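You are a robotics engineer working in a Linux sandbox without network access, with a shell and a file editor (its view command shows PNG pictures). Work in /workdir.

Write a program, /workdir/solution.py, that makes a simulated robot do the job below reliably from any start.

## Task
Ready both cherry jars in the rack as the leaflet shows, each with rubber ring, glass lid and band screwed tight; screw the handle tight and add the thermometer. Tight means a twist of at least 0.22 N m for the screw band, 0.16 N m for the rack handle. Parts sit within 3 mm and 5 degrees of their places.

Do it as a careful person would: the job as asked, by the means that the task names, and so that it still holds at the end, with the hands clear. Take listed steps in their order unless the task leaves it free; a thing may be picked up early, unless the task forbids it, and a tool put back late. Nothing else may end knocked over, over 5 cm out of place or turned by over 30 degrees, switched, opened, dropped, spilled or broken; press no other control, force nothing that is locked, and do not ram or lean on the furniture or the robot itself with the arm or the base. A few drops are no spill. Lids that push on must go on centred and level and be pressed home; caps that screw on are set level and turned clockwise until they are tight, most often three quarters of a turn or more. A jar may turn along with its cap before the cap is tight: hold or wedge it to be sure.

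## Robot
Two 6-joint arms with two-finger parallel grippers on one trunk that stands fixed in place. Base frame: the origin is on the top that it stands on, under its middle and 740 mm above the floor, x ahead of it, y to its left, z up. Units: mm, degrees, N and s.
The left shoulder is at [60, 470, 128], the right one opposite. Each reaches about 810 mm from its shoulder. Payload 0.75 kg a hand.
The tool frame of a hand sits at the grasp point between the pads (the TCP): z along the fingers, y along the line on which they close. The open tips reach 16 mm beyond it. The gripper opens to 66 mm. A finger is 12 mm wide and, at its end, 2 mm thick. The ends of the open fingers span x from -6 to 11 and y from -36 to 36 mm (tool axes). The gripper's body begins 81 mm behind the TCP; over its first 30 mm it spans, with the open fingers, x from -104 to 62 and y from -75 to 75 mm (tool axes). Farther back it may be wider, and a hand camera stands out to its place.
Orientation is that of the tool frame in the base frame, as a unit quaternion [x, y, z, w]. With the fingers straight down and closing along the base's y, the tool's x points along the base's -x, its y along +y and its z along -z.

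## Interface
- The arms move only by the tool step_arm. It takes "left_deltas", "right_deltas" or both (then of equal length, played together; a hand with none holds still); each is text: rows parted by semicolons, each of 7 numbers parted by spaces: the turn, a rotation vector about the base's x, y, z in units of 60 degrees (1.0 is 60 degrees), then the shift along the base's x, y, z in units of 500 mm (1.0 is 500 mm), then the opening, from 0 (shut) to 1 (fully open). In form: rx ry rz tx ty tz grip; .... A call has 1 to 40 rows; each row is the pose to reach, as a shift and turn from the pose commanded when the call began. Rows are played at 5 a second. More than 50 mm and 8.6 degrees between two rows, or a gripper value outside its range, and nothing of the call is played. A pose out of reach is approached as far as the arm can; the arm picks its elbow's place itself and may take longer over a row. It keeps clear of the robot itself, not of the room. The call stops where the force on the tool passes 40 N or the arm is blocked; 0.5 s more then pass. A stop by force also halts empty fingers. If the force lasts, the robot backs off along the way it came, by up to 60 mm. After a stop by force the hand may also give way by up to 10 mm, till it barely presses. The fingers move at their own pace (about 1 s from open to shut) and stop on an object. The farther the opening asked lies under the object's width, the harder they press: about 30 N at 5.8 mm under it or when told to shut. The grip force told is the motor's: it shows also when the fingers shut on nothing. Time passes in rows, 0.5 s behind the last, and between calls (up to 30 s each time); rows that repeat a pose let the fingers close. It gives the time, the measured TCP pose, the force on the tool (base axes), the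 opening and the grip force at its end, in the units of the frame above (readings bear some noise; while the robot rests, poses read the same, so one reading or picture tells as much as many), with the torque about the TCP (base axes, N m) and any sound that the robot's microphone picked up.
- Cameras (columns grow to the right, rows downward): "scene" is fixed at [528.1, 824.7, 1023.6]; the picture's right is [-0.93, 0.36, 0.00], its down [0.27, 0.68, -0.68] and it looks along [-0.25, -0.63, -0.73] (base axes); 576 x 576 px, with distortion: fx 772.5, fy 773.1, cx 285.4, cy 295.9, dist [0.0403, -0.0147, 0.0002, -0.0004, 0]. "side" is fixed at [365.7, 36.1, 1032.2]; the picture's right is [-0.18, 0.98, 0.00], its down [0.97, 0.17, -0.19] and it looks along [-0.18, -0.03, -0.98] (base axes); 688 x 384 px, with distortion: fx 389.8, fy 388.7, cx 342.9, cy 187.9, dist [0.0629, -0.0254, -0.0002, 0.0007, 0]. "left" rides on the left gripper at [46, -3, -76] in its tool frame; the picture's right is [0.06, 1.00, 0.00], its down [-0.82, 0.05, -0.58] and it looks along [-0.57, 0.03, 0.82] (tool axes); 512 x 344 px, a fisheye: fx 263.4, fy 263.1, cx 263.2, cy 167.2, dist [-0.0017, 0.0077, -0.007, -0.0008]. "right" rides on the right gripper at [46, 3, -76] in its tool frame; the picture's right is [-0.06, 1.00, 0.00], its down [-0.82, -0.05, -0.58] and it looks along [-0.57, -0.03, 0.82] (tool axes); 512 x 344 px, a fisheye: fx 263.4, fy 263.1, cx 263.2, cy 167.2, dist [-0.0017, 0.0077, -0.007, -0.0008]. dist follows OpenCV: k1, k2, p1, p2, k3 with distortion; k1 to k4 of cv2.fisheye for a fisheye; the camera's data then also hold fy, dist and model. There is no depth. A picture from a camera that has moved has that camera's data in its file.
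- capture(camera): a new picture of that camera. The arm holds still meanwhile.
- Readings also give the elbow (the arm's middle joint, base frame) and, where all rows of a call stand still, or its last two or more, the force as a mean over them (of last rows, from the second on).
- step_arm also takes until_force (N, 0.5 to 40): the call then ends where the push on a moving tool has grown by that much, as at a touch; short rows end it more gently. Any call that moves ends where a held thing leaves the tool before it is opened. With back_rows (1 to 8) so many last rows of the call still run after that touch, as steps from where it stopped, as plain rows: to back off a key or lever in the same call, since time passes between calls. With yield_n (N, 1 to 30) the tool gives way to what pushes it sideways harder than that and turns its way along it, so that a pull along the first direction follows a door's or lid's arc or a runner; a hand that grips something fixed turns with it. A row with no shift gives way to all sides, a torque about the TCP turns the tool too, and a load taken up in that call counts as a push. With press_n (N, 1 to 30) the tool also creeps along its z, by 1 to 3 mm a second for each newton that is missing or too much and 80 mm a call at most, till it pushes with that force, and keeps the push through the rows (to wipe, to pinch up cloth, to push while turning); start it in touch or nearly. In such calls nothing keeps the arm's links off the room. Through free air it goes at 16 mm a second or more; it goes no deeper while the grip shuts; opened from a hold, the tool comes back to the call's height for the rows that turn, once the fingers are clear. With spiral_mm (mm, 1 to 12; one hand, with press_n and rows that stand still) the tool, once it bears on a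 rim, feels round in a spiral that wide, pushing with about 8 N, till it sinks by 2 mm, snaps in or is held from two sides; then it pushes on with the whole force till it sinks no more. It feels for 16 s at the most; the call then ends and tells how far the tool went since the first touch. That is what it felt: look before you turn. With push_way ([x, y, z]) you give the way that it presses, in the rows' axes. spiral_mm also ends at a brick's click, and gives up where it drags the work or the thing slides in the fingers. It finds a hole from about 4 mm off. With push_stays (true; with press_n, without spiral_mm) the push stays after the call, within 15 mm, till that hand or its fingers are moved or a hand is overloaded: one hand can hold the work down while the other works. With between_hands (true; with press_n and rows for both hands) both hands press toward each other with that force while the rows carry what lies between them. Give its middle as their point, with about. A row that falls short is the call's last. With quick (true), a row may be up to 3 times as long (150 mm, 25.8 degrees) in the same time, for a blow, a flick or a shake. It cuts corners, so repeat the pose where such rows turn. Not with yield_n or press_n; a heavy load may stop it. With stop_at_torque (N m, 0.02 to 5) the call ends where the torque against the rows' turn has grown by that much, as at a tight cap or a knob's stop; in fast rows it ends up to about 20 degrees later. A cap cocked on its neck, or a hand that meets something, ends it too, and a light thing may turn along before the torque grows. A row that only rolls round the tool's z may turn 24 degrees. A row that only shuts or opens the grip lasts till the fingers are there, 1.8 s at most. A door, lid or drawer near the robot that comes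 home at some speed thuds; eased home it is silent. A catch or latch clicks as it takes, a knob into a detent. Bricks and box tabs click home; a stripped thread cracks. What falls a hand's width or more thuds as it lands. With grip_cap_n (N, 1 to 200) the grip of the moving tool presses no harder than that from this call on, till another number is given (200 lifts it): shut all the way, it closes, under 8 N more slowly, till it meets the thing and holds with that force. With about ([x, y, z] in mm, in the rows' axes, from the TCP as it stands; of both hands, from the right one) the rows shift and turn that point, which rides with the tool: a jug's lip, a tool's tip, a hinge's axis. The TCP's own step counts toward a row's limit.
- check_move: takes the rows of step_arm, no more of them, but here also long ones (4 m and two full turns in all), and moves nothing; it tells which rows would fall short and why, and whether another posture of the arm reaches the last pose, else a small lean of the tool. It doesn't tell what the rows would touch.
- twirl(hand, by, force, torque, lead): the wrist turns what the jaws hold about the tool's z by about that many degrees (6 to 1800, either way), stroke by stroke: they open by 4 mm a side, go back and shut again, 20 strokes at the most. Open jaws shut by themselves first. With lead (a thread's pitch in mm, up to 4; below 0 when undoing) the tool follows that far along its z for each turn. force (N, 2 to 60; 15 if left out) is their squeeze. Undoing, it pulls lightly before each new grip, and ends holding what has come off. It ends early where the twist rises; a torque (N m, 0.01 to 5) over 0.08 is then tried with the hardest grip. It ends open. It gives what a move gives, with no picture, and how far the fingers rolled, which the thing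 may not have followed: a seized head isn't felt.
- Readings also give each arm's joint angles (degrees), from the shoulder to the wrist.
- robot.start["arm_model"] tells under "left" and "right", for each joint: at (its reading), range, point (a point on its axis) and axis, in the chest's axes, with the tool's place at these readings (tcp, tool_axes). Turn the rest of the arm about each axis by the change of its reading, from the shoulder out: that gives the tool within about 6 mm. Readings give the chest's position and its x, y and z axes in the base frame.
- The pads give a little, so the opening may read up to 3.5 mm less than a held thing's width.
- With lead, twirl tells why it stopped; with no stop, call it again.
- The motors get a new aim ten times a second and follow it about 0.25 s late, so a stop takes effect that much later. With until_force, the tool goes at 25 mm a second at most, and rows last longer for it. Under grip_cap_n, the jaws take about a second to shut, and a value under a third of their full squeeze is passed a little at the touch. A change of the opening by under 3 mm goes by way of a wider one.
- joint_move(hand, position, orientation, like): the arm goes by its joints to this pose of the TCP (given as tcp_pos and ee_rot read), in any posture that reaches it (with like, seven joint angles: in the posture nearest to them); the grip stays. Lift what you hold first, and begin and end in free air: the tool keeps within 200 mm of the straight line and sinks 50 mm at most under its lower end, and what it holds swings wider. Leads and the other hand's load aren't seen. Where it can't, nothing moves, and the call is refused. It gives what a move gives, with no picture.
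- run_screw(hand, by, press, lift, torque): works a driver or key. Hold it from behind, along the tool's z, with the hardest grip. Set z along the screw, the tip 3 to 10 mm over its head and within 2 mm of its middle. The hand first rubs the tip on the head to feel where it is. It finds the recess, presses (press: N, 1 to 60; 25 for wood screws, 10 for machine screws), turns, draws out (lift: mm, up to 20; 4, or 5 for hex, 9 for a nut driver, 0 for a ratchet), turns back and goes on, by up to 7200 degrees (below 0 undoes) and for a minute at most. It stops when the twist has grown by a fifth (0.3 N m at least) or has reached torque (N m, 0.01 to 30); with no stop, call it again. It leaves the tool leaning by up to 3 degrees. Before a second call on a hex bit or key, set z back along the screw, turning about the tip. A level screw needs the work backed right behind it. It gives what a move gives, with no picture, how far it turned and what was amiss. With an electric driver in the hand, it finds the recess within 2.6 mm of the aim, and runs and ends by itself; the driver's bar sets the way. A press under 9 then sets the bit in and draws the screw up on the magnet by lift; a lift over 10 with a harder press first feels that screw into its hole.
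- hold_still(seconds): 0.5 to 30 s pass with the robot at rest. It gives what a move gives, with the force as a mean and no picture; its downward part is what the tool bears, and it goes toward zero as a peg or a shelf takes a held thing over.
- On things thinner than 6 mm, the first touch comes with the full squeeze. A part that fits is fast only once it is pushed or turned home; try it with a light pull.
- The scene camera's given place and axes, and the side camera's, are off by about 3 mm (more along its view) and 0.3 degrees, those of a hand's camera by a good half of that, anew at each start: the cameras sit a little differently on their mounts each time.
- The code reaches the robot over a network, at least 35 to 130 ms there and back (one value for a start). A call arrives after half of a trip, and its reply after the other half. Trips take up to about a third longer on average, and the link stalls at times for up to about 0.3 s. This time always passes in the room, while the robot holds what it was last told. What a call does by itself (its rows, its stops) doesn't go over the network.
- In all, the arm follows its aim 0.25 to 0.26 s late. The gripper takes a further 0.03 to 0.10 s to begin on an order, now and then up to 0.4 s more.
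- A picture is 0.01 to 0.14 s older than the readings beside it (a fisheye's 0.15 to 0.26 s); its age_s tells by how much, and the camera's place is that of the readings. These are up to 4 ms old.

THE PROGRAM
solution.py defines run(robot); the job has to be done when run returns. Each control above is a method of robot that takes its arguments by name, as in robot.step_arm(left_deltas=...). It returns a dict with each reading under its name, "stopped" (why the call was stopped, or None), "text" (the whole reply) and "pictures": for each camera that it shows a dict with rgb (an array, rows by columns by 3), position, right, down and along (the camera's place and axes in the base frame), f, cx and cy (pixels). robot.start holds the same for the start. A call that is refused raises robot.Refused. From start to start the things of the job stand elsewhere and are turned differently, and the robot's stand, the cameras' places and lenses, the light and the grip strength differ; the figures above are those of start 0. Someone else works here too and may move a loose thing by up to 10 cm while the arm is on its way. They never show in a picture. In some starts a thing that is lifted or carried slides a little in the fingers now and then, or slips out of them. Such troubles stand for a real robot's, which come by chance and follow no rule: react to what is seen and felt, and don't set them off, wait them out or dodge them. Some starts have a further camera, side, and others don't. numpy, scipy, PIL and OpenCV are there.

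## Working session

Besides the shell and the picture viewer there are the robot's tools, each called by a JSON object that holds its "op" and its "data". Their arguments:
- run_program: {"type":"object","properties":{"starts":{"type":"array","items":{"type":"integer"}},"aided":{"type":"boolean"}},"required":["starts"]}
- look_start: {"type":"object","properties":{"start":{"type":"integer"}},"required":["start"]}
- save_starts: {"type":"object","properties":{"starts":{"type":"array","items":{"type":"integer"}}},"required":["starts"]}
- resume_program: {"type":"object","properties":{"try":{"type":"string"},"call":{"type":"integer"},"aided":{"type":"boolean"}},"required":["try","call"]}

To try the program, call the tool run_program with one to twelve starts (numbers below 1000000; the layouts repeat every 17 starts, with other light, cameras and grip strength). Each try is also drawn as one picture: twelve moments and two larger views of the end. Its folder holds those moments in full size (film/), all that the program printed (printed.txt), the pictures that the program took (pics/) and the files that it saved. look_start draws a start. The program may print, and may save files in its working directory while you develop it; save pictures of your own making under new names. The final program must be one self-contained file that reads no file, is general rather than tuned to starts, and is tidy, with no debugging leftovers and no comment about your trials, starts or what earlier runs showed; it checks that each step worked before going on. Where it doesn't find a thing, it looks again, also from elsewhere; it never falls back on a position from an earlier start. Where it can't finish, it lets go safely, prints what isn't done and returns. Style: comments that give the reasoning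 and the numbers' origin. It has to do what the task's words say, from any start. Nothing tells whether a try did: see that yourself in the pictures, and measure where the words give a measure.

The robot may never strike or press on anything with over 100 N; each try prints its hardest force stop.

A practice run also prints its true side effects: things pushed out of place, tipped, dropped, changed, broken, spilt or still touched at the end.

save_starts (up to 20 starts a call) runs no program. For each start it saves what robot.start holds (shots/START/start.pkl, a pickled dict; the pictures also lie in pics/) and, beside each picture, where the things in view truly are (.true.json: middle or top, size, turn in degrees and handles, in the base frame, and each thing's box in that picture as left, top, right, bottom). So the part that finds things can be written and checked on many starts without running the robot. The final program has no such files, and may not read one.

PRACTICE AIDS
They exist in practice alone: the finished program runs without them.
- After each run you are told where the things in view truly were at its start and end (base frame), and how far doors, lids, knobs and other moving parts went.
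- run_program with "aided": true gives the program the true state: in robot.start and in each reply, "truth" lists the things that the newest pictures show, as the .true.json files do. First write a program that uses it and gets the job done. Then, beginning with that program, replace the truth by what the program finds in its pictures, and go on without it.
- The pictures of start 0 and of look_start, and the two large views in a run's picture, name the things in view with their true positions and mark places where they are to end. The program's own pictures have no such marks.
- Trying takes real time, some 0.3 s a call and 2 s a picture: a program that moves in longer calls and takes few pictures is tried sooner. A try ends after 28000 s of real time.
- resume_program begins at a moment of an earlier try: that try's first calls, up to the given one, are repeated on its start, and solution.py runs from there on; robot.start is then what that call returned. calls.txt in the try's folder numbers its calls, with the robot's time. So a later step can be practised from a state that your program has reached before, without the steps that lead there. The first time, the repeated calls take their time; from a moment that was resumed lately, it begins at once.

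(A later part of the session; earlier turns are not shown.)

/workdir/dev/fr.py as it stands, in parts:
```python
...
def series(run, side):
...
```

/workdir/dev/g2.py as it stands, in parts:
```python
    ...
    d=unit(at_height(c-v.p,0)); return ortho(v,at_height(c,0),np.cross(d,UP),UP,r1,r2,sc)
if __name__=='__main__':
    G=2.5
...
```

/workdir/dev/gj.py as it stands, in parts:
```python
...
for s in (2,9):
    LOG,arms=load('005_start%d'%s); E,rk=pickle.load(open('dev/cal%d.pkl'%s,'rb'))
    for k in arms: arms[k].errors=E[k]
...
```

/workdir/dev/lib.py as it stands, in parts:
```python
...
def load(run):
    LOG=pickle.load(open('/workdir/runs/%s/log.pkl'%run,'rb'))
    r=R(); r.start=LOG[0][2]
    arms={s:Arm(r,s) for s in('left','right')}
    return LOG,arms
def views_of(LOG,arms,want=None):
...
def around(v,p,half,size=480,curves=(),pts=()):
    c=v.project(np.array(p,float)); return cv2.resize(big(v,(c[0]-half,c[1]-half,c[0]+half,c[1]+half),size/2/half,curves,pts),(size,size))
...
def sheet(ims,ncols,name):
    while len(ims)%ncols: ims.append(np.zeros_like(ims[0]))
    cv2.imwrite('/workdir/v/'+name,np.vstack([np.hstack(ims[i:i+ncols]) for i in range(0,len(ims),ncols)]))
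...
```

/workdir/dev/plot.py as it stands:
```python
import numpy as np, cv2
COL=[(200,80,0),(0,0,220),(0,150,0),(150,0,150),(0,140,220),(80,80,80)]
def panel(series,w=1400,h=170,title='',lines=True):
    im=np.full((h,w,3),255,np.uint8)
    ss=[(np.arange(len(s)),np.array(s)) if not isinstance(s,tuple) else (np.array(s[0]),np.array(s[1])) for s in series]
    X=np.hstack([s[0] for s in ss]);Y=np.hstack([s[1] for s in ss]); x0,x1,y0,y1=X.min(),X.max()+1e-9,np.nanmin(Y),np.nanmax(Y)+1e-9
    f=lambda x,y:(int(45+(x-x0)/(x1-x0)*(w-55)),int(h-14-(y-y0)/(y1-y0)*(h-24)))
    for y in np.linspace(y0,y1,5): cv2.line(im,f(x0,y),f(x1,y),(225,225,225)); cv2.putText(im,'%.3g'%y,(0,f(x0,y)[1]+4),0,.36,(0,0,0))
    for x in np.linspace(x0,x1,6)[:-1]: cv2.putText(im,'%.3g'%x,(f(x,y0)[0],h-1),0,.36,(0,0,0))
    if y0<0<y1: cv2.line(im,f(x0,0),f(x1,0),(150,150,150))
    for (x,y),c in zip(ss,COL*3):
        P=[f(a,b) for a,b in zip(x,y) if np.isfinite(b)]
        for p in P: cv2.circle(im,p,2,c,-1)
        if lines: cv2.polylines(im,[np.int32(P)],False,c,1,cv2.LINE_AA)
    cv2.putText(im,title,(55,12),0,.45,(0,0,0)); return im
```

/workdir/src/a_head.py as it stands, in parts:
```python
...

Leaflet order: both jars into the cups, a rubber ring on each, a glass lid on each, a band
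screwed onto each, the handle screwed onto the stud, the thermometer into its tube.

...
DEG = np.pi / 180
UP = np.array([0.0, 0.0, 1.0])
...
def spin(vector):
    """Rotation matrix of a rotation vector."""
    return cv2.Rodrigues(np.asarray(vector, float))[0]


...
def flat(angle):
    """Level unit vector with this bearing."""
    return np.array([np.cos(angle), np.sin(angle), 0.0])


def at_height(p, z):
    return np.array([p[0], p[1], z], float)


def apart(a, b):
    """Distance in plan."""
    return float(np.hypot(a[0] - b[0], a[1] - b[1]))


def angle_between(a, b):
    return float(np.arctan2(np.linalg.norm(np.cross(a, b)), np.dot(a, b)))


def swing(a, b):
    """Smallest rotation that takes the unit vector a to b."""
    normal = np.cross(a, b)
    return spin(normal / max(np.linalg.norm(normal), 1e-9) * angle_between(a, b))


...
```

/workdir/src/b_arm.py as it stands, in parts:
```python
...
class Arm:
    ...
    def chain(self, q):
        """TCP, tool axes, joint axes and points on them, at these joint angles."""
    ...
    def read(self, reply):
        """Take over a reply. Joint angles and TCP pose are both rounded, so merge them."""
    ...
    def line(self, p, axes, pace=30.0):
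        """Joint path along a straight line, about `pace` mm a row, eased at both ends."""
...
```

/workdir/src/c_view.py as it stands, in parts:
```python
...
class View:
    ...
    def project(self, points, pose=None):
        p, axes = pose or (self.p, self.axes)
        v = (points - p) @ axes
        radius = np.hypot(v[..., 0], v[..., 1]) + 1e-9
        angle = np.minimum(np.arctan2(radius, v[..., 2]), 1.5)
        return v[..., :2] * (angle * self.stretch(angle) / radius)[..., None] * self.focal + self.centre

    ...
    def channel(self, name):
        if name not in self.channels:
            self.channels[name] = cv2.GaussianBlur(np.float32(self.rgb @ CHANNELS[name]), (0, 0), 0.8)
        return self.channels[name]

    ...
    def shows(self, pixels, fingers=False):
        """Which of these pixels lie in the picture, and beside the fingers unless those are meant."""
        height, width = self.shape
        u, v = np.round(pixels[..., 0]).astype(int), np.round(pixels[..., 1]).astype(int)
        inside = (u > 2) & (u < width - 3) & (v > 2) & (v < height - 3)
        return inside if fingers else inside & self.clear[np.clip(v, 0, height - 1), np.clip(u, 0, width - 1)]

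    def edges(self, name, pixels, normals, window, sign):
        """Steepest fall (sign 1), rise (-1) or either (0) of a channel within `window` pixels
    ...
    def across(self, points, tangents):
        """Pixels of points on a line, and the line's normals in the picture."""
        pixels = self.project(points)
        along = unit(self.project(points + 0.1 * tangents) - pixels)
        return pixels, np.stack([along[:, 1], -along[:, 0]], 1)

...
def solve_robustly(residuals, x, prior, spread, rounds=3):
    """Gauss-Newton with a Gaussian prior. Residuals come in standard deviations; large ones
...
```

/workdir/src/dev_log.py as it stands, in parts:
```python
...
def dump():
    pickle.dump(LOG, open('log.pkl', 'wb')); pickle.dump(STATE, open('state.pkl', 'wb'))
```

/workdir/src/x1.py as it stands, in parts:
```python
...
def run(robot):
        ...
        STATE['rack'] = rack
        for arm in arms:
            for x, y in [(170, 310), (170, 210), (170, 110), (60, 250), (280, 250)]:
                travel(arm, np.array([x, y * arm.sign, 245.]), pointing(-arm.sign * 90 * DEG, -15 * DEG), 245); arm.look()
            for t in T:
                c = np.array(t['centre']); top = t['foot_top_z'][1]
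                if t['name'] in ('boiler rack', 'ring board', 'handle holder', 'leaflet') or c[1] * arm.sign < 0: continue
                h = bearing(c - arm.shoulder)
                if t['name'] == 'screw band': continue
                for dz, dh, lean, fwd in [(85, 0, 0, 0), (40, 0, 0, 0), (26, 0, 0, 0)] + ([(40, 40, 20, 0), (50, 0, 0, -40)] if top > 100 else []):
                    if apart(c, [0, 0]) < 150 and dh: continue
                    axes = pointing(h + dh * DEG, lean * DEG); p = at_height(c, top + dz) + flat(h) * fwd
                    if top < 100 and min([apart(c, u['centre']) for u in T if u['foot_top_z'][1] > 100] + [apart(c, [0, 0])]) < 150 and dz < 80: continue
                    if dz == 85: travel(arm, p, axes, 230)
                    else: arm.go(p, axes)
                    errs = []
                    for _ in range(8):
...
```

```bash
cd /workdir && cat > dev/fr3.py <<'EOF'
import sys; sys.path.insert(0,'/workdir/dev')
from fr import *
from plot import panel
run=sys.argv[1]
ST=pickle.load(open('runs/%s/state.pkl'%run,'rb'))
arm,out=series(run,'left')
ims=[]
for m,r in ST['marks']:
    seg=[x for x in out if m-1<=x[1]<m+116]
    B=np.array([r,np.cross(UP,r),UP])
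    C=np.array([B@arm.chain(x[2][-1])[0] for x in seg]); Q=np.array([B@arm.chain(x[3])[0] for x in seg])
    Z=np.array([B@arm.chain(x[3])[1][:,2] for x in seg])/DEG
    QC=np.array([x[2][-1] for x in seg])/DEG; QQ=np.array([x[3] for x in seg])/DEG
    P=[panel([C[:,j]-C[0,j],Q[:,j]-Q[0,j]],w=620,h=190,title='rtz'[j]) for j in range(2)]+[panel([Q[:,2]-C[:,2]],w=620,h=190,title='z err'),panel([Z[:,0],Z[:,1]],w=620,h=190,title='tilt')]
    P+=[panel([QC[:,j]-QC[0,j],QQ[:,j]-QQ[0,j]],w=620,h=190,title='j%d'%j) for j in (1,2,4)]
    ims.append(np.vstack(P))
cv2.imwrite('v/p.png',np.hstack(ims))
EOF
python3 dev/fr3.py 008_start3
```

```text
(no output)
```

View /workdir/v/p.png

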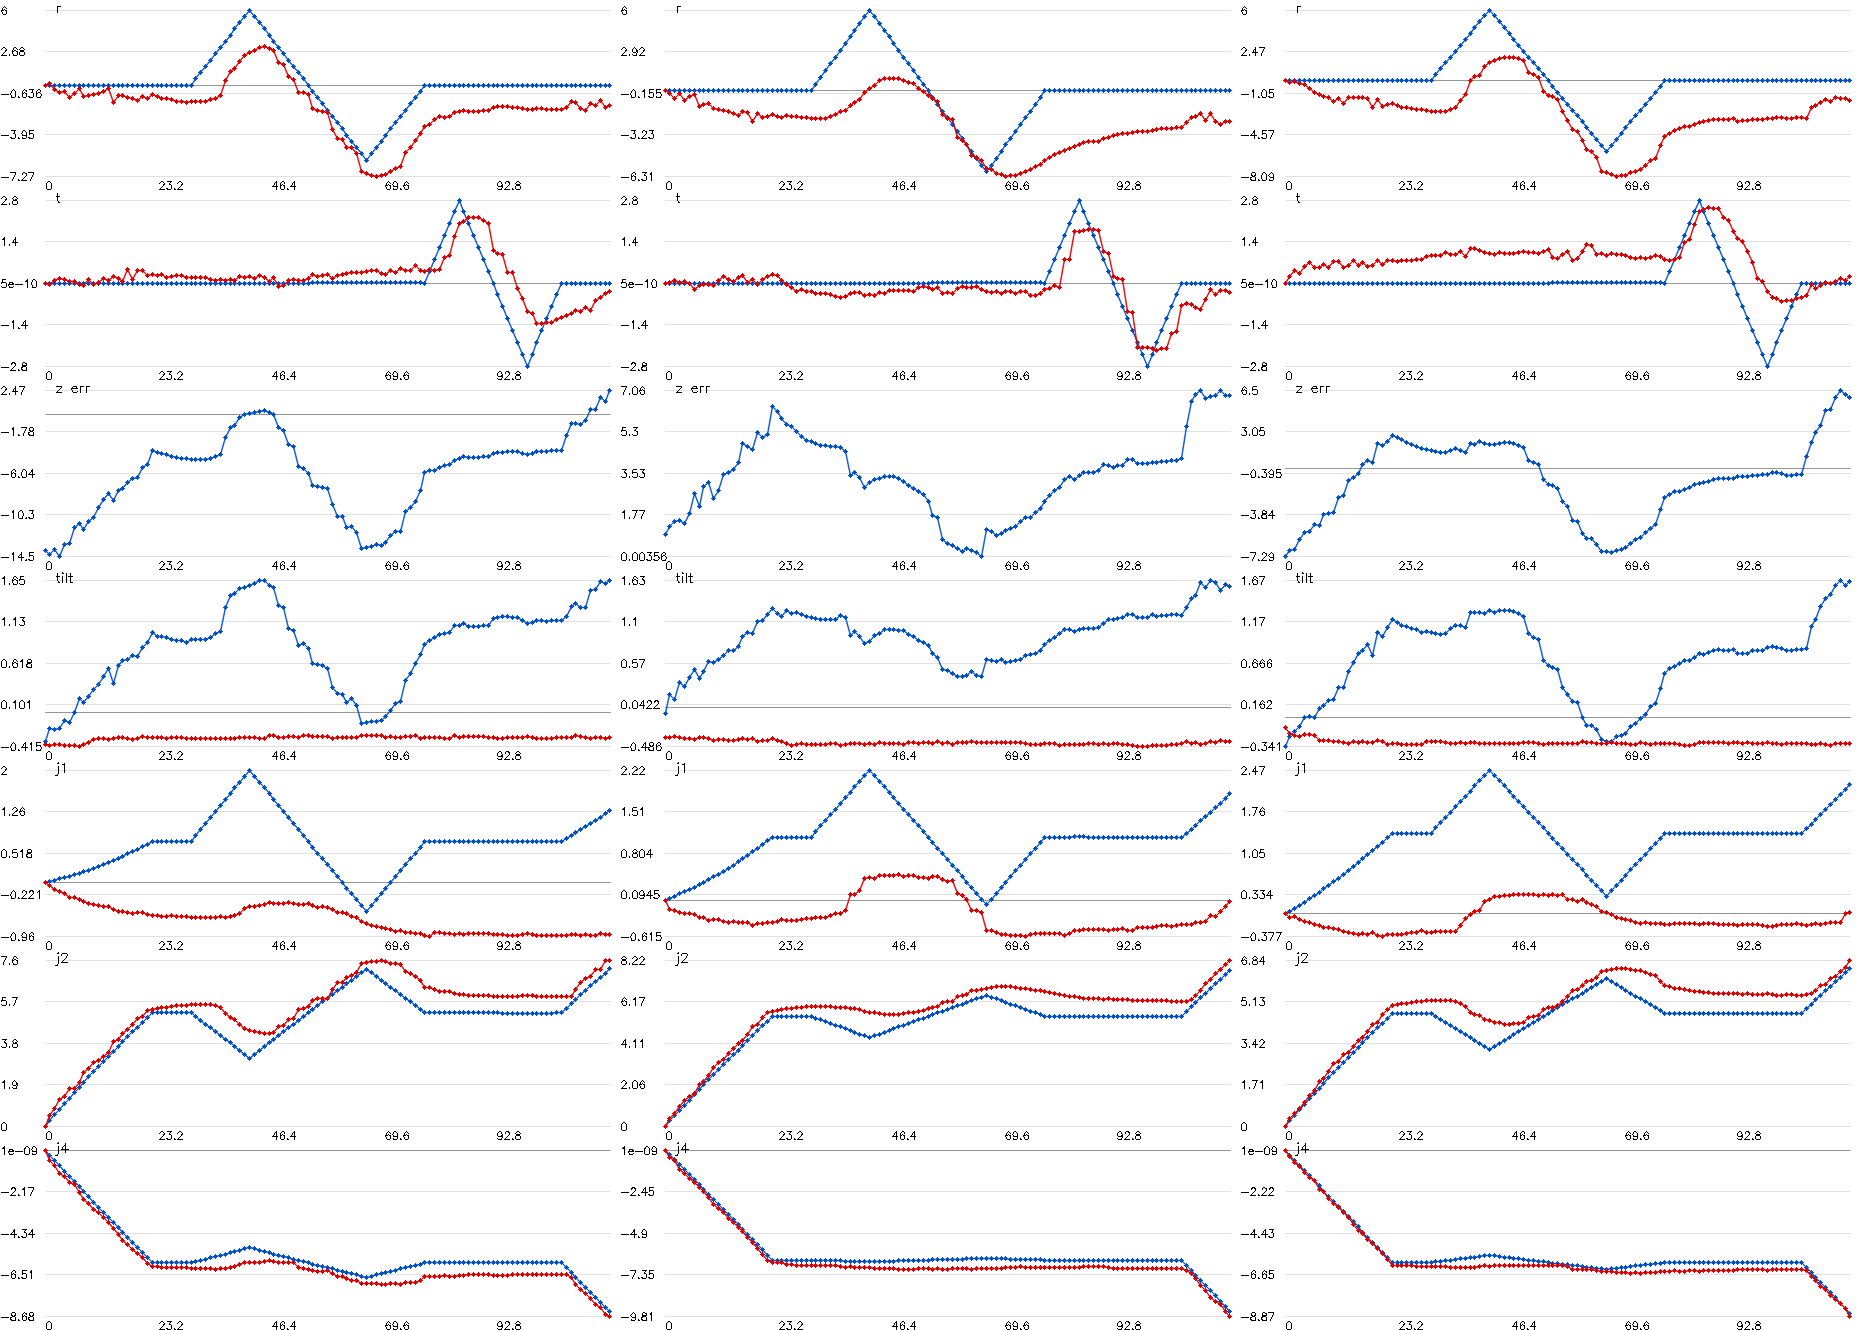

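```bash
cd /workdir && cat > src/e_parts.py <<'EOF'


# ---------------------------------------------------------------- parts

# A cylindrical wall of a part, between two heights over its foot. Going outward across its
# outline, the colour channel falls (sign 1) or rises (-1) by at least `step` a pixel.
Wall = namedtuple("Wall", "radius low high bore channel sign step")
# rest: height of the foot where the part waits; grip: height of the TCP over the foot;
# width: what the fingers close on; squeeze: their force (N).
Kind = namedtuple("Kind", "name walls radius height rest grip width squeeze")

# The glass is too faint to measure, but the juice shows sharply through the neck's bore.
JAR = Kind("jar", [Wall(14.9, 91.5, 106, True, "bright", -1, 12)], 29, 106, 0, 98, 46.6, 30)
RING = Kind("rubber ring", [Wall(23.7, 0.3, 2.7, False, "orange", 1, 8),
                            Wall(17.9, 0.3, 2.7, True, "orange", -1, 8)], 23.7, 3, 17, 14, 47, 8)
LID = Kind("glass lid", [Wall(23.4, 11, 11, False, "green", 1, 2.5)], 23.5, 12.5, 0, 18.5, 46.8, 15)
BAND = Kind("screw band", [Wall(26.3, 0.5, 27.5, False, "yellow", 1, 6),
                           Wall(17.4, 19, 28, True, "yellow", -1, 6)], 26.7, 28.3, 0, 25, 53.4, 30)
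HANDLE = Kind("rack handle", [Wall(16, 141, 161, False, "bright", -1, 8)], 16, 163, 6, 157, 31, 30)
THERMOMETER = Kind("thermometer", [Wall(8, 132, 151, False, "red", 1, 8)], 8, 152, 6, 151, 15, 15)

ROUND = np.array([flat(angle) for angle in np.arange(48) * 7.5 * DEG])


class Part:
    """A part's place: its foot and axis, and how much of its outline the pictures bore out."""

    def __init__(self, kind, foot, axis=UP, support=0.0):
        self.kind, self.foot, self.axis, self.support = kind, np.array(foot, float), axis, support

    def at(self, height):
        return self.foot + height * self.axis

    @property
    def top(self):
        return self.at(self.kind.height)

    @property
    def tilt(self):
        return angle_between(self.axis, UP)


def outline(part, view, walls):
    """For each wall, the points (part's frame) on the two rims that bound it in this view."""
    eye = (view.p - part.foot) @ swing(UP, part.axis)
    for wall in walls:
        points = []
        for height, other in {(wall.high, wall.low), (wall.low, wall.high)}:
            rim = ROUND * wall.radius + height * UP
            # The line of sight to such a point passes through the other rim of a bore,
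            # and outside the other rim of a solid.
            beyond = eye + (rim - eye) * (other - eye[2]) / (height - eye[2])
            margin = (np.hypot(beyond[:, 0], beyond[:, 1]) - wall.radius) * (-1 if wall.bore else 1)
            points.append(rim[margin > 0.07 * (wall.high - wall.low) - 1e-6])
        yield wall, np.vstack(points)


def measure(guess, views, shift=(4, 4, 1.5), tilt=0.01 * DEG, walls=None, windows=(9, 4, 2, 2)):
    """Fit a part's outline to the edges in these views. `shift` (mm, at its top) and `tilt`
    tell how far the guess may be off; `windows` how many pixels to search, round by round."""
    kind = guess.kind
    spread = np.r_[shift, tilt, tilt]

    def moved(x):
        axis = spin(np.r_[x[3:], 0]) @ guess.axis
        return Part(kind, guess.top + x[:3] - kind.height * axis, axis)

    def placed(part, points):
        return part.foot + points @ swing(UP, part.axis).T

    x = np.zeros(5)
    for window in windows:
        part, seen, expected = moved(x), [], 0
        for view in views:
            found = []
            for wall, points in outline(part, view, walls or kind.walls):
                pixels, normals = view.across(placed(part, points), placed(Part(kind, [0, 0, 0], part.axis), np.cross(UP, points) / wall.radius))
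                keep = view.shows(pixels)
                offset, slope = view.edges(wall.channel, pixels, normals, window, wall.sign)
                expected += keep.sum()
                keep &= slope > wall.step
                found.append((points[keep], (pixels + offset[:, None] * normals)[keep], normals[keep]))
            seen.append((view, *(np.vstack(column) for column in zip(*found))))

        def misses(y):
            there = moved(y)
            return np.hstack([((view.project(placed(there, points)) - pixels) * normals).sum(1)
                              for view, points, pixels, normals in seen])

        # Neighbouring edge points share their errors, hence the generous half pixel.
        x = solve_robustly(lambda y: misses(y) / (0.25 * window), x, np.zeros(5), spread, 2)[0]
    part = moved(x)
    # An outline that is mostly hidden proves little: ask for a third of a full circle.
    part.support = (abs(misses(x)) < 1).sum() / max(expected, 16 * len(views))
    return part


def scan(view, kind, rest, area):
    """Places in `area` (x0, y0, x1, y1) where the view shows something like the outline of a
    part whose foot is at height `rest`: a Hough transform on the planes of its rims."""
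    pitch = 1.5
    grid = np.stack(np.meshgrid(np.arange(area[0], area[2], pitch), np.arange(area[1], area[3], pitch)), -1)
    score = np.zeros(grid.shape[:2], np.float32)
    for wall in kind.walls:
        reach = int(wall.radius / pitch) + 4
        dx, dy = np.meshgrid(*[np.arange(-reach, reach + 1) * pitch] * 2)
        distance = np.hypot(dx, dy) + 1e-6
        circle = np.exp(-((distance - wall.radius) / 2) ** 2)
        for height in {wall.low, wall.high}:
            pixels = view.project(np.dstack([grid, np.full(grid.shape[:2], rest + height)]))
            plan = cv2.remap(view.channel(wall.channel), np.float32(pixels), None, cv2.INTER_LINEAR)
            gy, gx = np.gradient(plan)
            weight = -wall.sign * view.shows(pixels) / (np.hypot(gx, gy) + wall.step)
            for gradient, way in ((gx, dx), (gy, dy)):
                score += cv2.filter2D(np.float32(gradient * weight), -1, np.float32(circle * way / distance / circle.sum()),
                                      borderType=cv2.BORDER_CONSTANT) / len(kind.walls)
    peaks = np.argwhere((score > 0.16) & (score == cv2.dilate(score, np.ones((15, 15), np.uint8))))
    peaks = sorted(peaks, key=lambda peak: -score[tuple(peak)])[:8]
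    return [Part(kind, at_height(grid[tuple(peak)], rest), support=score[tuple(peak)]) for peak in peaks]
EOF
cat > dev/tv.py <<'EOF'
from lib import *
import time
KINDS={'open jar of cherries':JAR,'rubber ring':RING,'glass lid':LID,'screw band':BAND,'rack handle':HANDLE,'bottling thermometer':THERMOMETER}
def get(run,s,want=None):
    LOG,arms=load(run); E,rk=pickle.load(open('/workdir/dev/cal%d.pkl'%s,'rb'))
    for k in arms: arms[k].errors=E[k]
    return LOG,arms,views_of(LOG,arms,want)
def drawn(v,part,half=None,size=300,walls=None):
    cs=[part.foot+p@swing(UP,part.axis).T for w,p in outline(part,v,walls or part.kind.walls)]
    c=part.at(part.kind.walls[0].high); half=half or 263*1.6*part.kind.radius/np.linalg.norm(c-v.p)+6
    im=around(v,c,half,size,cs); cv2.putText(im,'%.2f'%part.support,(2,26),0,.45,(0,255,255)); return im
if __name__=='__main__':
    for s in (2,9):
        LOG,arms,V=get('005_start%d'%s,s,lambda i:i>46)
        T=[t for t in LOG[0][2]['truth'] if t['name'] in KINDS]
        for i,v in V.items():
            if v.tcp[2]<240 or abs(v.tcp[2]-245)>6 or abs(v.tool[2,2])>.99: continue
            t0=time.time(); line=[]
            for name,k in KINDS.items():
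                area=(v.p[0]-230,v.p[1]-230,v.p[0]+230,v.p[1]+230)
                for c in scan(v,k,k.rest,area):
                    m=measure(c,[v],windows=(4,2,2))
                    d=min(apart(m.foot,t['centre']) for t in T if t['name']==name)
                    if m.support>.4 or d<15: line.append('%s%s %.2f/%.2f d%.0f dz%.1f'%('' if d<15 else '!!',k.name[-4:],c.support,m.support,d,m.foot[2]-k.rest))
            print(s,i,v.arm.side,v.tcp[:2],'%.1fs'%(time.time()-t0),' | '.join(line))
EOF
python3 dev/tv.py
```

```text
2 48 left [168.17 309.37] 0.8s band 1.08/0.00 d4 dz0.0 | band 1.02/0.00 d4 dz0.0 | eter 0.88/0.04 d3 dz-0.1
2 50 left [168.23 210.79] 0.8s !!ring 0.29/0.61 d419 dz6.7 |  lid 0.23/0.00 d5 dz0.0 | band 1.19/0.00 d6 dz0.0 | band 1.09/0.00 d5 dz0.0 | ndle 0.81/0.00 d4 dz0.0
2 52 left [169.25 111.49] 0.8s !!ring 0.26/0.49 d420 dz7.2 |  lid 0.63/0.00 d4 dz0.0 | band 1.29/0.00 d3 dz0.0 | band 1.14/0.00 d5 dz0.0 | !!eter 0.46/0.41 d408 dz3.9
2 56 left [277.31 251.2 ] 0.7s  lid 0.61/0.00 d7 dz0.0 |  lid 0.44/0.00 d8 dz0.0 | band 1.16/0.00 d7 dz0.0 | band 0.38/0.00 d7 dz0.0 | eter 1.11/0.02 d8 dz-0.2
2 213 right [ 168.39 -309.75] 0.7s jar 1.16/0.00 d1 dz0.0 | jar 0.86/0.00 d1 dz0.0 | ring 0.55/0.32 d7 dz-0.6 | ring 0.34/0.00 d3 dz0.0
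2 215 right [ 165.48 -213.96] 0.8s jar 0.86/0.05 d3 dz0.1 | jar 0.80/0.00 d4 dz0.0 | ring 1.15/0.00 d2 dz0.0 | ring 0.73/0.00 d1 dz0.0
2 217 right [ 171.27 -110.91] 0.7s ring 1.12/0.00 d1 dz0.0 |  lid 0.35/0.00 d3 dz0.0 | !! lid 0.18/0.90 d275 dz8.7
2 221 right [ 277.32 -251.54] 0.7s jar 0.96/0.00 d1 dz0.0 | ring 1.16/0.00 d1 dz0.0 | ring 1.12/0.00 d2 dz0.0
9 48 left [169.42 308.2 ] 0.7s jar 0.91/0.00 d6 dz0.0 | jar 0.72/0.09 d3 dz0.3 | ring 0.70/0.00 d6 dz0.0 | !! lid 0.18/0.84 d292 dz2.4
9 50 left [164.89 209.51] 0.7s jar 1.09/0.00 d4 dz0.0 | jar 0.68/0.00 d2 dz0.0 | ring 1.12/0.00 d7 dz0.0
9 52 left [164.94 108.36] 0.8s jar 0.92/0.00 d5 dz0.0 | ring 1.14/0.20 d5 dz-1.3
9 186 right [ 167.05 -314.01] 0.8s band 1.21/0.00 d3 dz0.0 | band 1.04/0.00 d1 dz0.0 | ndle 0.45/0.03 d4 dz0.8
9 188 right [ 164.45 -215.86] 0.8s  lid 0.45/0.00 d4 dz0.0 | band 1.27/0.00 d5 dz0.0 | band 1.26/0.00 d4 dz0.0 | eter 1.14/0.00 d4 dz0.0
9 190 right [ 165.51 -110.53] 0.8s  lid 0.41/0.00 d1 dz0.0 |  lid 0.36/0.00 d3 dz0.0 | band 1.18/0.00 d3 dz0.0 | ndle 0.85/0.00 d5 dz0.0
```

```bash
cd /workdir && python3 - <<'EOF'
s=open('src/e_parts.py').read()
s=s.replace("""                pixels, normals = view.across(placed(part, points), placed(Part(kind, [0, 0, 0], part.axis), np.cross(UP, points) / wall.radius))
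""","""                world = placed(part, points)
                pixels, normals = view.across(world, np.cross(world - part.foot, part.axis) / wall.radius)
""")
open('src/e_parts.py','w').write(s)
EOF
python3 dev/tv.py
cat > dev/tg.py <<'EOF'
# joint fit of wall sizes over close-up views
from tv import *
from scipy.optimize import least_squares
sets={n:[] for n in KINDS}
for run,s,lo in (('005_start2',2,46),('005_start9',9,46),('004_start2',2,0),('004_start9',9,0),('004_start3',3,0)):
    LOG,arms,V=get(run,s,lambda i:i>lo)
    for t in LOG[0][2]['truth']:
        if t['name'] not in KINDS: continue
        k=KINDS[t['name']]; g=Part(k,at_height(t['centre'],k.rest))
        for v in V.values():
            d=g.top-v.p
            if np.linalg.norm(d)<215 and angle_between(d,-UP)<45*DEG and v.shows(v.project(g.top)):
                m=measure(g,[v],shift=(6,6,3),windows=(14,7,3,2,2))
                if m.support>.5: sets[t['name']].append((v,m,run,t['centre']))
pickle.dump({n:[(v.i,run,m.foot,m.support) for v,m,run,c in S] for n,S in sets.items()},open('dev/sets.pkl','wb'))
ims=[]
for n,S in sets.items():
    k=KINDS[n]
    print(n,len(S),'support',np.percentile([m.support for v,m,*_ in S],[10,50,90]))
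    print('  dist/dz',' '.join('%.0f:%.1f'%(np.linalg.norm(m.top-v.p),m.foot[2]-k.rest) for v,m,*_ in sorted(S,key=lambda e:np.linalg.norm(e[1].top-e[0].p))[:28]))
    S2=sorted(S,key=lambda e:np.linalg.norm(e[1].top-e[0].p))
    ims+=[drawn(v,m,size=270) for v,m,*_ in [S2[int(j)] for j in np.linspace(0,len(S2)-1,6)]]
sheet(ims,6,'c1.png')
EOF
python3 dev/tg.py
```

```text
2 48 left [168.17 309.37] 0.7s !!jar 0.83/0.61 d433 dz0.9 | !!jar 0.75/0.61 d465 dz0.6 | band 1.08/0.73 d3 dz-0.0 | band 1.02/0.74 d4 dz0.1 | eter 0.88/0.95 d2 dz-4.6 | !!eter 0.30/0.57 d29 dz0.1 | !!eter 0.29/0.71 d58 dz0.1
2 50 left [168.23 210.79] 0.8s !!jar 0.78/1.00 d442 dz-0.1 | !!jar 0.74/1.00 d408 dz-2.2 | !!jar 0.42/0.41 d448 dz0.4 |  lid 0.23/1.00 d3 dz0.2 | band 1.19/0.72 d5 dz-1.3 | band 1.09/0.78 d5 dz2.1 | ndle 0.81/0.97 d6 dz-6.6 | !!ndle 0.50/0.50 d222 dz-0.2
2 52 left [169.25 111.49] 0.7s !!jar 0.81/1.00 d386 dz-1.5 | !!jar 0.77/0.94 d420 dz1.9 | !!jar 0.51/0.50 d190 dz0.0 | !!jar 0.47/0.44 d348 dz-0.1 |  lid 0.63/1.00 d4 dz0.5 | band 1.29/1.00 d2 dz-0.9 | band 1.14/0.60 d4 dz1.5 | !!ndle 0.70/0.44 d310 dz-0.4 | !!ndle 0.57/0.42 d123 dz-3.3 | !!eter 0.60/0.55 d124 dz-0.9
2 56 left [277.31 251.2 ] 0.5s !!jar 0.75/1.00 d465 dz0.3 |  lid 0.61/1.00 d7 dz-0.7 |  lid 0.44/1.00 d8 dz0.1 | band 1.16/0.47 d6 dz-2.9 | band 0.38/0.90 d8 dz0.5 | eter 1.11/0.65 d4 dz-3.8 | !!eter 0.65/0.42 d85 dz0.8
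2 213 right [ 168.39 -309.75] 0.7s jar 1.16/1.00 d1 dz0.6 | jar 0.86/0.80 d2 dz-0.5 | !!jar 0.57/0.56 d127 dz-0.9 | ring 0.55/0.88 d2 dz1.1 | ring 0.34/1.00 d3 dz0.2 | !! lid 0.29/0.48 d350 dz-0.0 | !!ndle 0.69/0.53 d389 dz0.8 | !!eter 0.56/0.49 d631 dz2.6
2 215 right [ 165.48 -213.96] 0.6s jar 0.86/1.00 d3 dz0.5 | jar 0.80/1.00 d2 dz1.1 | !!jar 0.55/0.57 d76 dz0.4 | ring 1.15/0.97 d3 dz3.3 | ring 0.73/0.89 d2 dz1.9 | !! lid 0.20/0.46 d397 dz0.1 | !!ndle 0.62/0.53 d346 dz1.0 | !!eter 0.45/0.57 d606 dz-0.9
2 217 right [ 171.27 -110.91] 0.6s !!jar 0.53/0.58 d141 dz0.3 | !!jar 0.52/0.41 d250 dz0.9 | ring 1.12/0.94 d3 dz2.9 |  lid 0.35/0.93 d2 dz0.2 | !!eter 0.58/0.40 d518 dz0.5
2 221 right [ 277.32 -251.54] 0.7s jar 0.96/1.00 d2 dz0.5 | !!jar 0.60/0.90 d100 dz-0.1 | !!jar 0.51/0.56 d139 dz0.8 | ring 1.16/0.98 d2 dz1.4 | ring 1.12/0.89 d2 dz2.5 | !!band 0.86/0.41 d488 dz0.6 | !!ndle 0.48/0.53 d387 dz0.4 | !!eter 0.66/0.56 d650 dz-0.2 | !!eter 0.63/0.61 d636 dz-0.2 | !!eter 0.51/0.44 d617 dz0.0
9 48 left [169.42 308.2 ] 0.7s jar 0.91/1.00 d6 dz-1.2 | jar 0.72/1.00 d7 dz0.2 | ring 0.70/0.93 d6 dz1.2 | !! lid 0.34/0.44 d358 dz1.1 | !! lid 0.18/0.50 d293 dz-0.7 | !!band 0.39/0.42 d403 dz1.3 | !!ndle 0.54/0.42 d467 dz3.0
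9 50 left [164.89 209.51] 0.7s jar 1.09/1.00 d4 dz0.3 | jar 0.68/1.00 d3 dz-0.5 | !!jar 0.55/0.58 d84 dz0.5 | !!jar 0.49/0.53 d112 dz1.0 | ring 1.12/0.95 d6 dz2.1 | !!ndle 0.57/0.41 d267 dz-1.6 | !!eter 0.48/0.49 d508 dz2.0
9 52 left [164.94 108.36] 0.7s jar 0.92/1.00 d5 dz-1.7 | !!jar 0.57/0.47 d233 dz0.4 | !!jar 0.53/0.59 d94 dz0.6 | !!jar 0.47/0.53 d133 dz-0.5 | !!jar 0.47/0.41 d104 dz0.0 | !!jar 0.41/0.62 d27 dz0.3 | ring 1.14/0.93 d7 dz0.7 | !!ring 0.23/0.62 d99 dz0.5 | !!ndle 0.69/0.52 d368 dz-1.5
9 186 right [ 167.05 -314.01] 0.7s !!jar 0.88/0.69 d416 dz2.5 | !!jar 0.88/1.00 d478 dz-4.3 | !!jar 0.47/0.48 d311 dz0.5 | !! lid 0.18/0.63 d333 dz0.3 | band 1.21/0.86 d2 dz-1.9 | band 1.04/0.68 d1 dz-1.1 | !!ndle 0.61/0.51 d129 dz-2.5 | ndle 0.45/0.81 d5 dz-3.5
9 188 right [ 164.45 -215.86] 0.7s !!jar 0.84/0.88 d455 dz-4.1 | !!jar 0.81/0.97 d390 dz-4.9 |  lid 0.45/0.73 d2 dz-0.2 | band 1.27/1.00 d4 dz-0.7 | band 1.26/0.93 d4 dz-1.6 | !!ndle 0.57/0.48 d153 dz-0.2 | eter 1.14/0.85 d8 dz-6.6
9 190 right [ 165.51 -110.53] 0.7s !!jar 0.75/0.94 d367 dz-3.9 | !!jar 0.50/0.44 d175 dz0.7 | !!jar 0.48/0.47 d104 dz0.1 |  lid 0.41/0.69 d0 dz0.6 |  lid 0.36/1.00 d2 dz0.2 | band 1.18/0.77 d3 dz-1.5 | ndle 0.85/0.91 d6 dz-8.2 | !!ndle 0.84/0.43 d283 dz-0.3 | !!ndle 0.68/0.44 d240 dz-3.4 | !!ndle 0.52/0.52 d189 dz-2.4
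open jar of cherries 30 support [0.89 1.   1.  ]
  dist/dz 107:-3.3 109:-1.2 114:-0.2 116:0.2 116:1.5 117:-3.6 118:4.2 120:-3.2 121:-1.3 122:1.0 126:2.5 128:0.7 148:-4.7 149:-0.6 152:2.5 158:1.4 162:1.8 163:2.5 169:0.2 170:0.0 170:-1.6 187:0.3 193:1.1 195:-0.3 199:-0.2 200:0.3 206:-1.1 207:-0.8
rubber ring 8 support [0.56 0.84 0.92]
  dist/dz 115:0.4 126:1.7 160:-0.6 163:1.1 167:2.9 167:3.3 196:-1.8 201:3.2
glass lid 10 support [0.89 1.   1.  ]
  dist/dz 114:-0.8 114:2.1 114:1.3 125:-0.7 126:-0.2 127:1.3 167:-0.4 168:1.9 168:1.1 170:1.2Traceback (most recent call last):
  File "/workdir/dev/tg.py", line 19, in <module>
    print(n,len(S),'support',np.percentile([m.support for v,m,*_ in S],[10,50,90]))
                             ~~~~~~~~~~~~~^^^^^^^^^^^^^^^^^^^^^^^^^^^^^^^^^^^^^^^^
    return _quantile_unchecked(
        a, q, axis, out, overwrite_input, method, keepdims, weights)
    return _ureduce(a,
                    func=_quantile_ureduce_func,
    ...<5 lines>...
                    overwrite_input=overwrite_input,
                    method=method)
    r = func(a, **kwargs)
    result = _quantile(arr,
                       quantiles=q,
    ...<2 lines>...
                       out=out,
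                       weights=wgt)
    slices_having_nans = np.isnan(arr[-1, ...])
                                  ~~~^^^^^^^^^
IndexError: index -1 is out of bounds for axis 0 with size 0
```

View /workdir/v/c1.png

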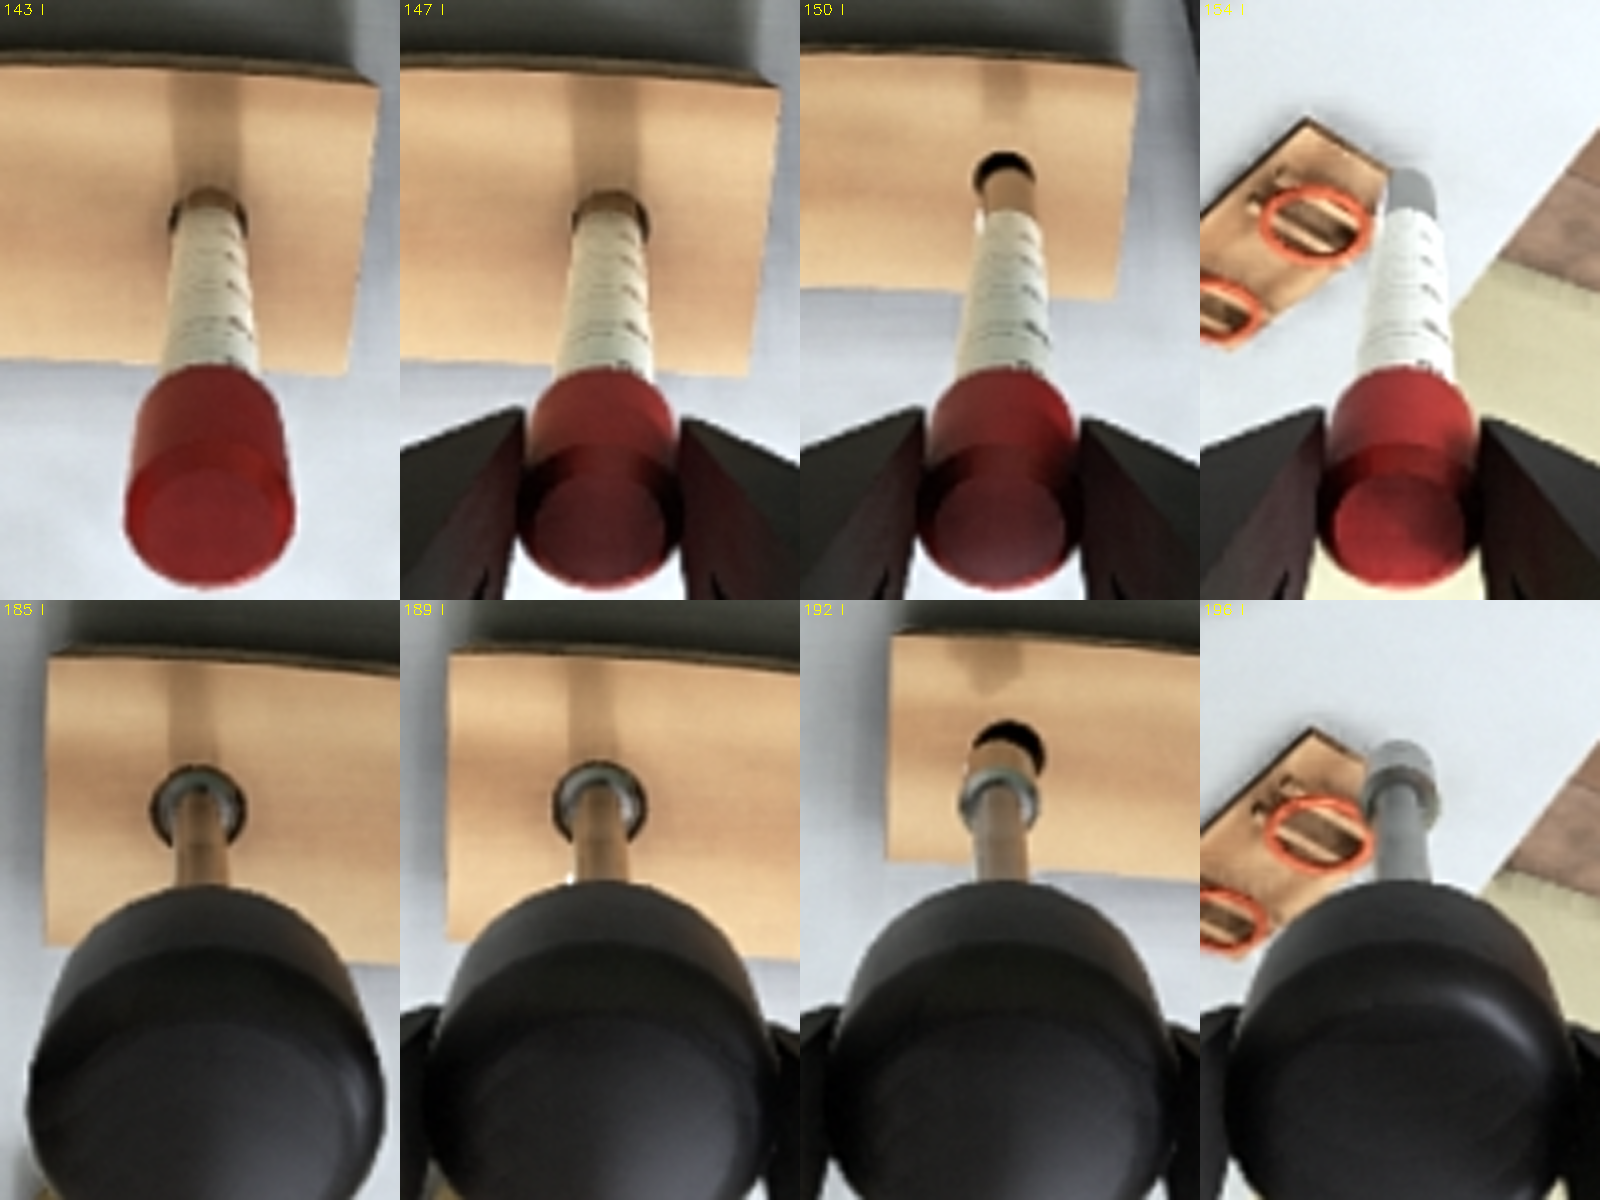

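```bash
cd /workdir && python3 - <<'EOF'
s=open('dev/tg.py').read()
s=s.replace("(('005_start2',2,46),('005_start9',9,46),('004_start2',2,0),('004_start9',9,0),('004_start3',3,0))","(('005_start2',2,46),('005_start9',9,46),('007_start2',2,0),('004_start2',2,0),('004_start9',9,0),('004_start3',3,0))")
s=s.replace("<215 and","<240 and v.opening>65 and not (run[2]=='7' and v.i>170 and k is THERMOMETER) and")
open('dev/tg.py','w').write(s)
EOF
python3 dev/tg.py
```

```text
open jar of cherries 46 support [0.89 1.   1.  ]
  dist/dz 107:-3.3 109:-1.2 114:-0.2 116:0.2 116:1.5 117:-3.6 118:4.2 120:-3.2 121:-1.3 122:1.0 126:2.5 128:0.7 148:-4.7 149:-0.6 152:2.5 158:1.4 162:1.8 163:2.5 169:0.2 170:0.0 170:-1.6 187:0.3 193:1.1 195:-0.3 199:-0.2 200:0.3 206:-1.1 207:-0.8
rubber ring 12 support [0.6  0.9  0.96]
  dist/dz 115:0.4 126:1.7 160:-0.6 163:1.1 167:2.9 167:3.3 196:-1.8 201:3.2 217:0.4 222:2.3 228:1.7 228:0.9
glass lid 17 support [0.85 1.   1.  ]
  dist/dz 94:0.8 114:-0.8 114:2.1 114:1.3 125:-0.7 126:-0.2 127:1.3 129:1.4 136:1.5 167:-0.4 168:1.9 168:1.1 170:1.2 187:2.5 220:-0.6 223:2.0 233:-1.5
screw band 5 support [0.54 0.59 0.77]
  dist/dz 85:0.4 120:0.9 125:0.5 150:1.6 210:4.5
rack handle 32 support [0.87 0.93 1.  ]
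  dist/dz 92:-3.6 120:-4.9 121:-3.6 125:-4.8 128:-2.5 133:-3.9 134:-5.8 135:-5.4 142:-7.0 150:-4.7 152:-5.9 153:-4.8 159:-5.9 162:-6.4 164:-6.3 166:-8.7 175:-7.6 175:-6.2 176:-7.4 178:-9.2 183:-7.3 190:-7.8 192:-7.9 207:-4.1 208:-7.7 209:-9.1 212:-9.5 212:-7.9
bottling thermometer 25 support [0.7  0.85 0.99]
  dist/dz 98:-2.7 118:-1.8 122:-4.3 124:-4.0 125:-3.6 131:-4.7 134:-5.8 136:-5.8 137:-3.5 145:-5.6 150:-7.0 162:-6.5 163:-6.2 164:-4.8 164:-5.7 180:-9.9 181:-9.1 182:-13.2 192:-8.5 193:-1.4 195:-11.6 210:-6.4 211:-6.0 228:-9.1 229:-9.2
```

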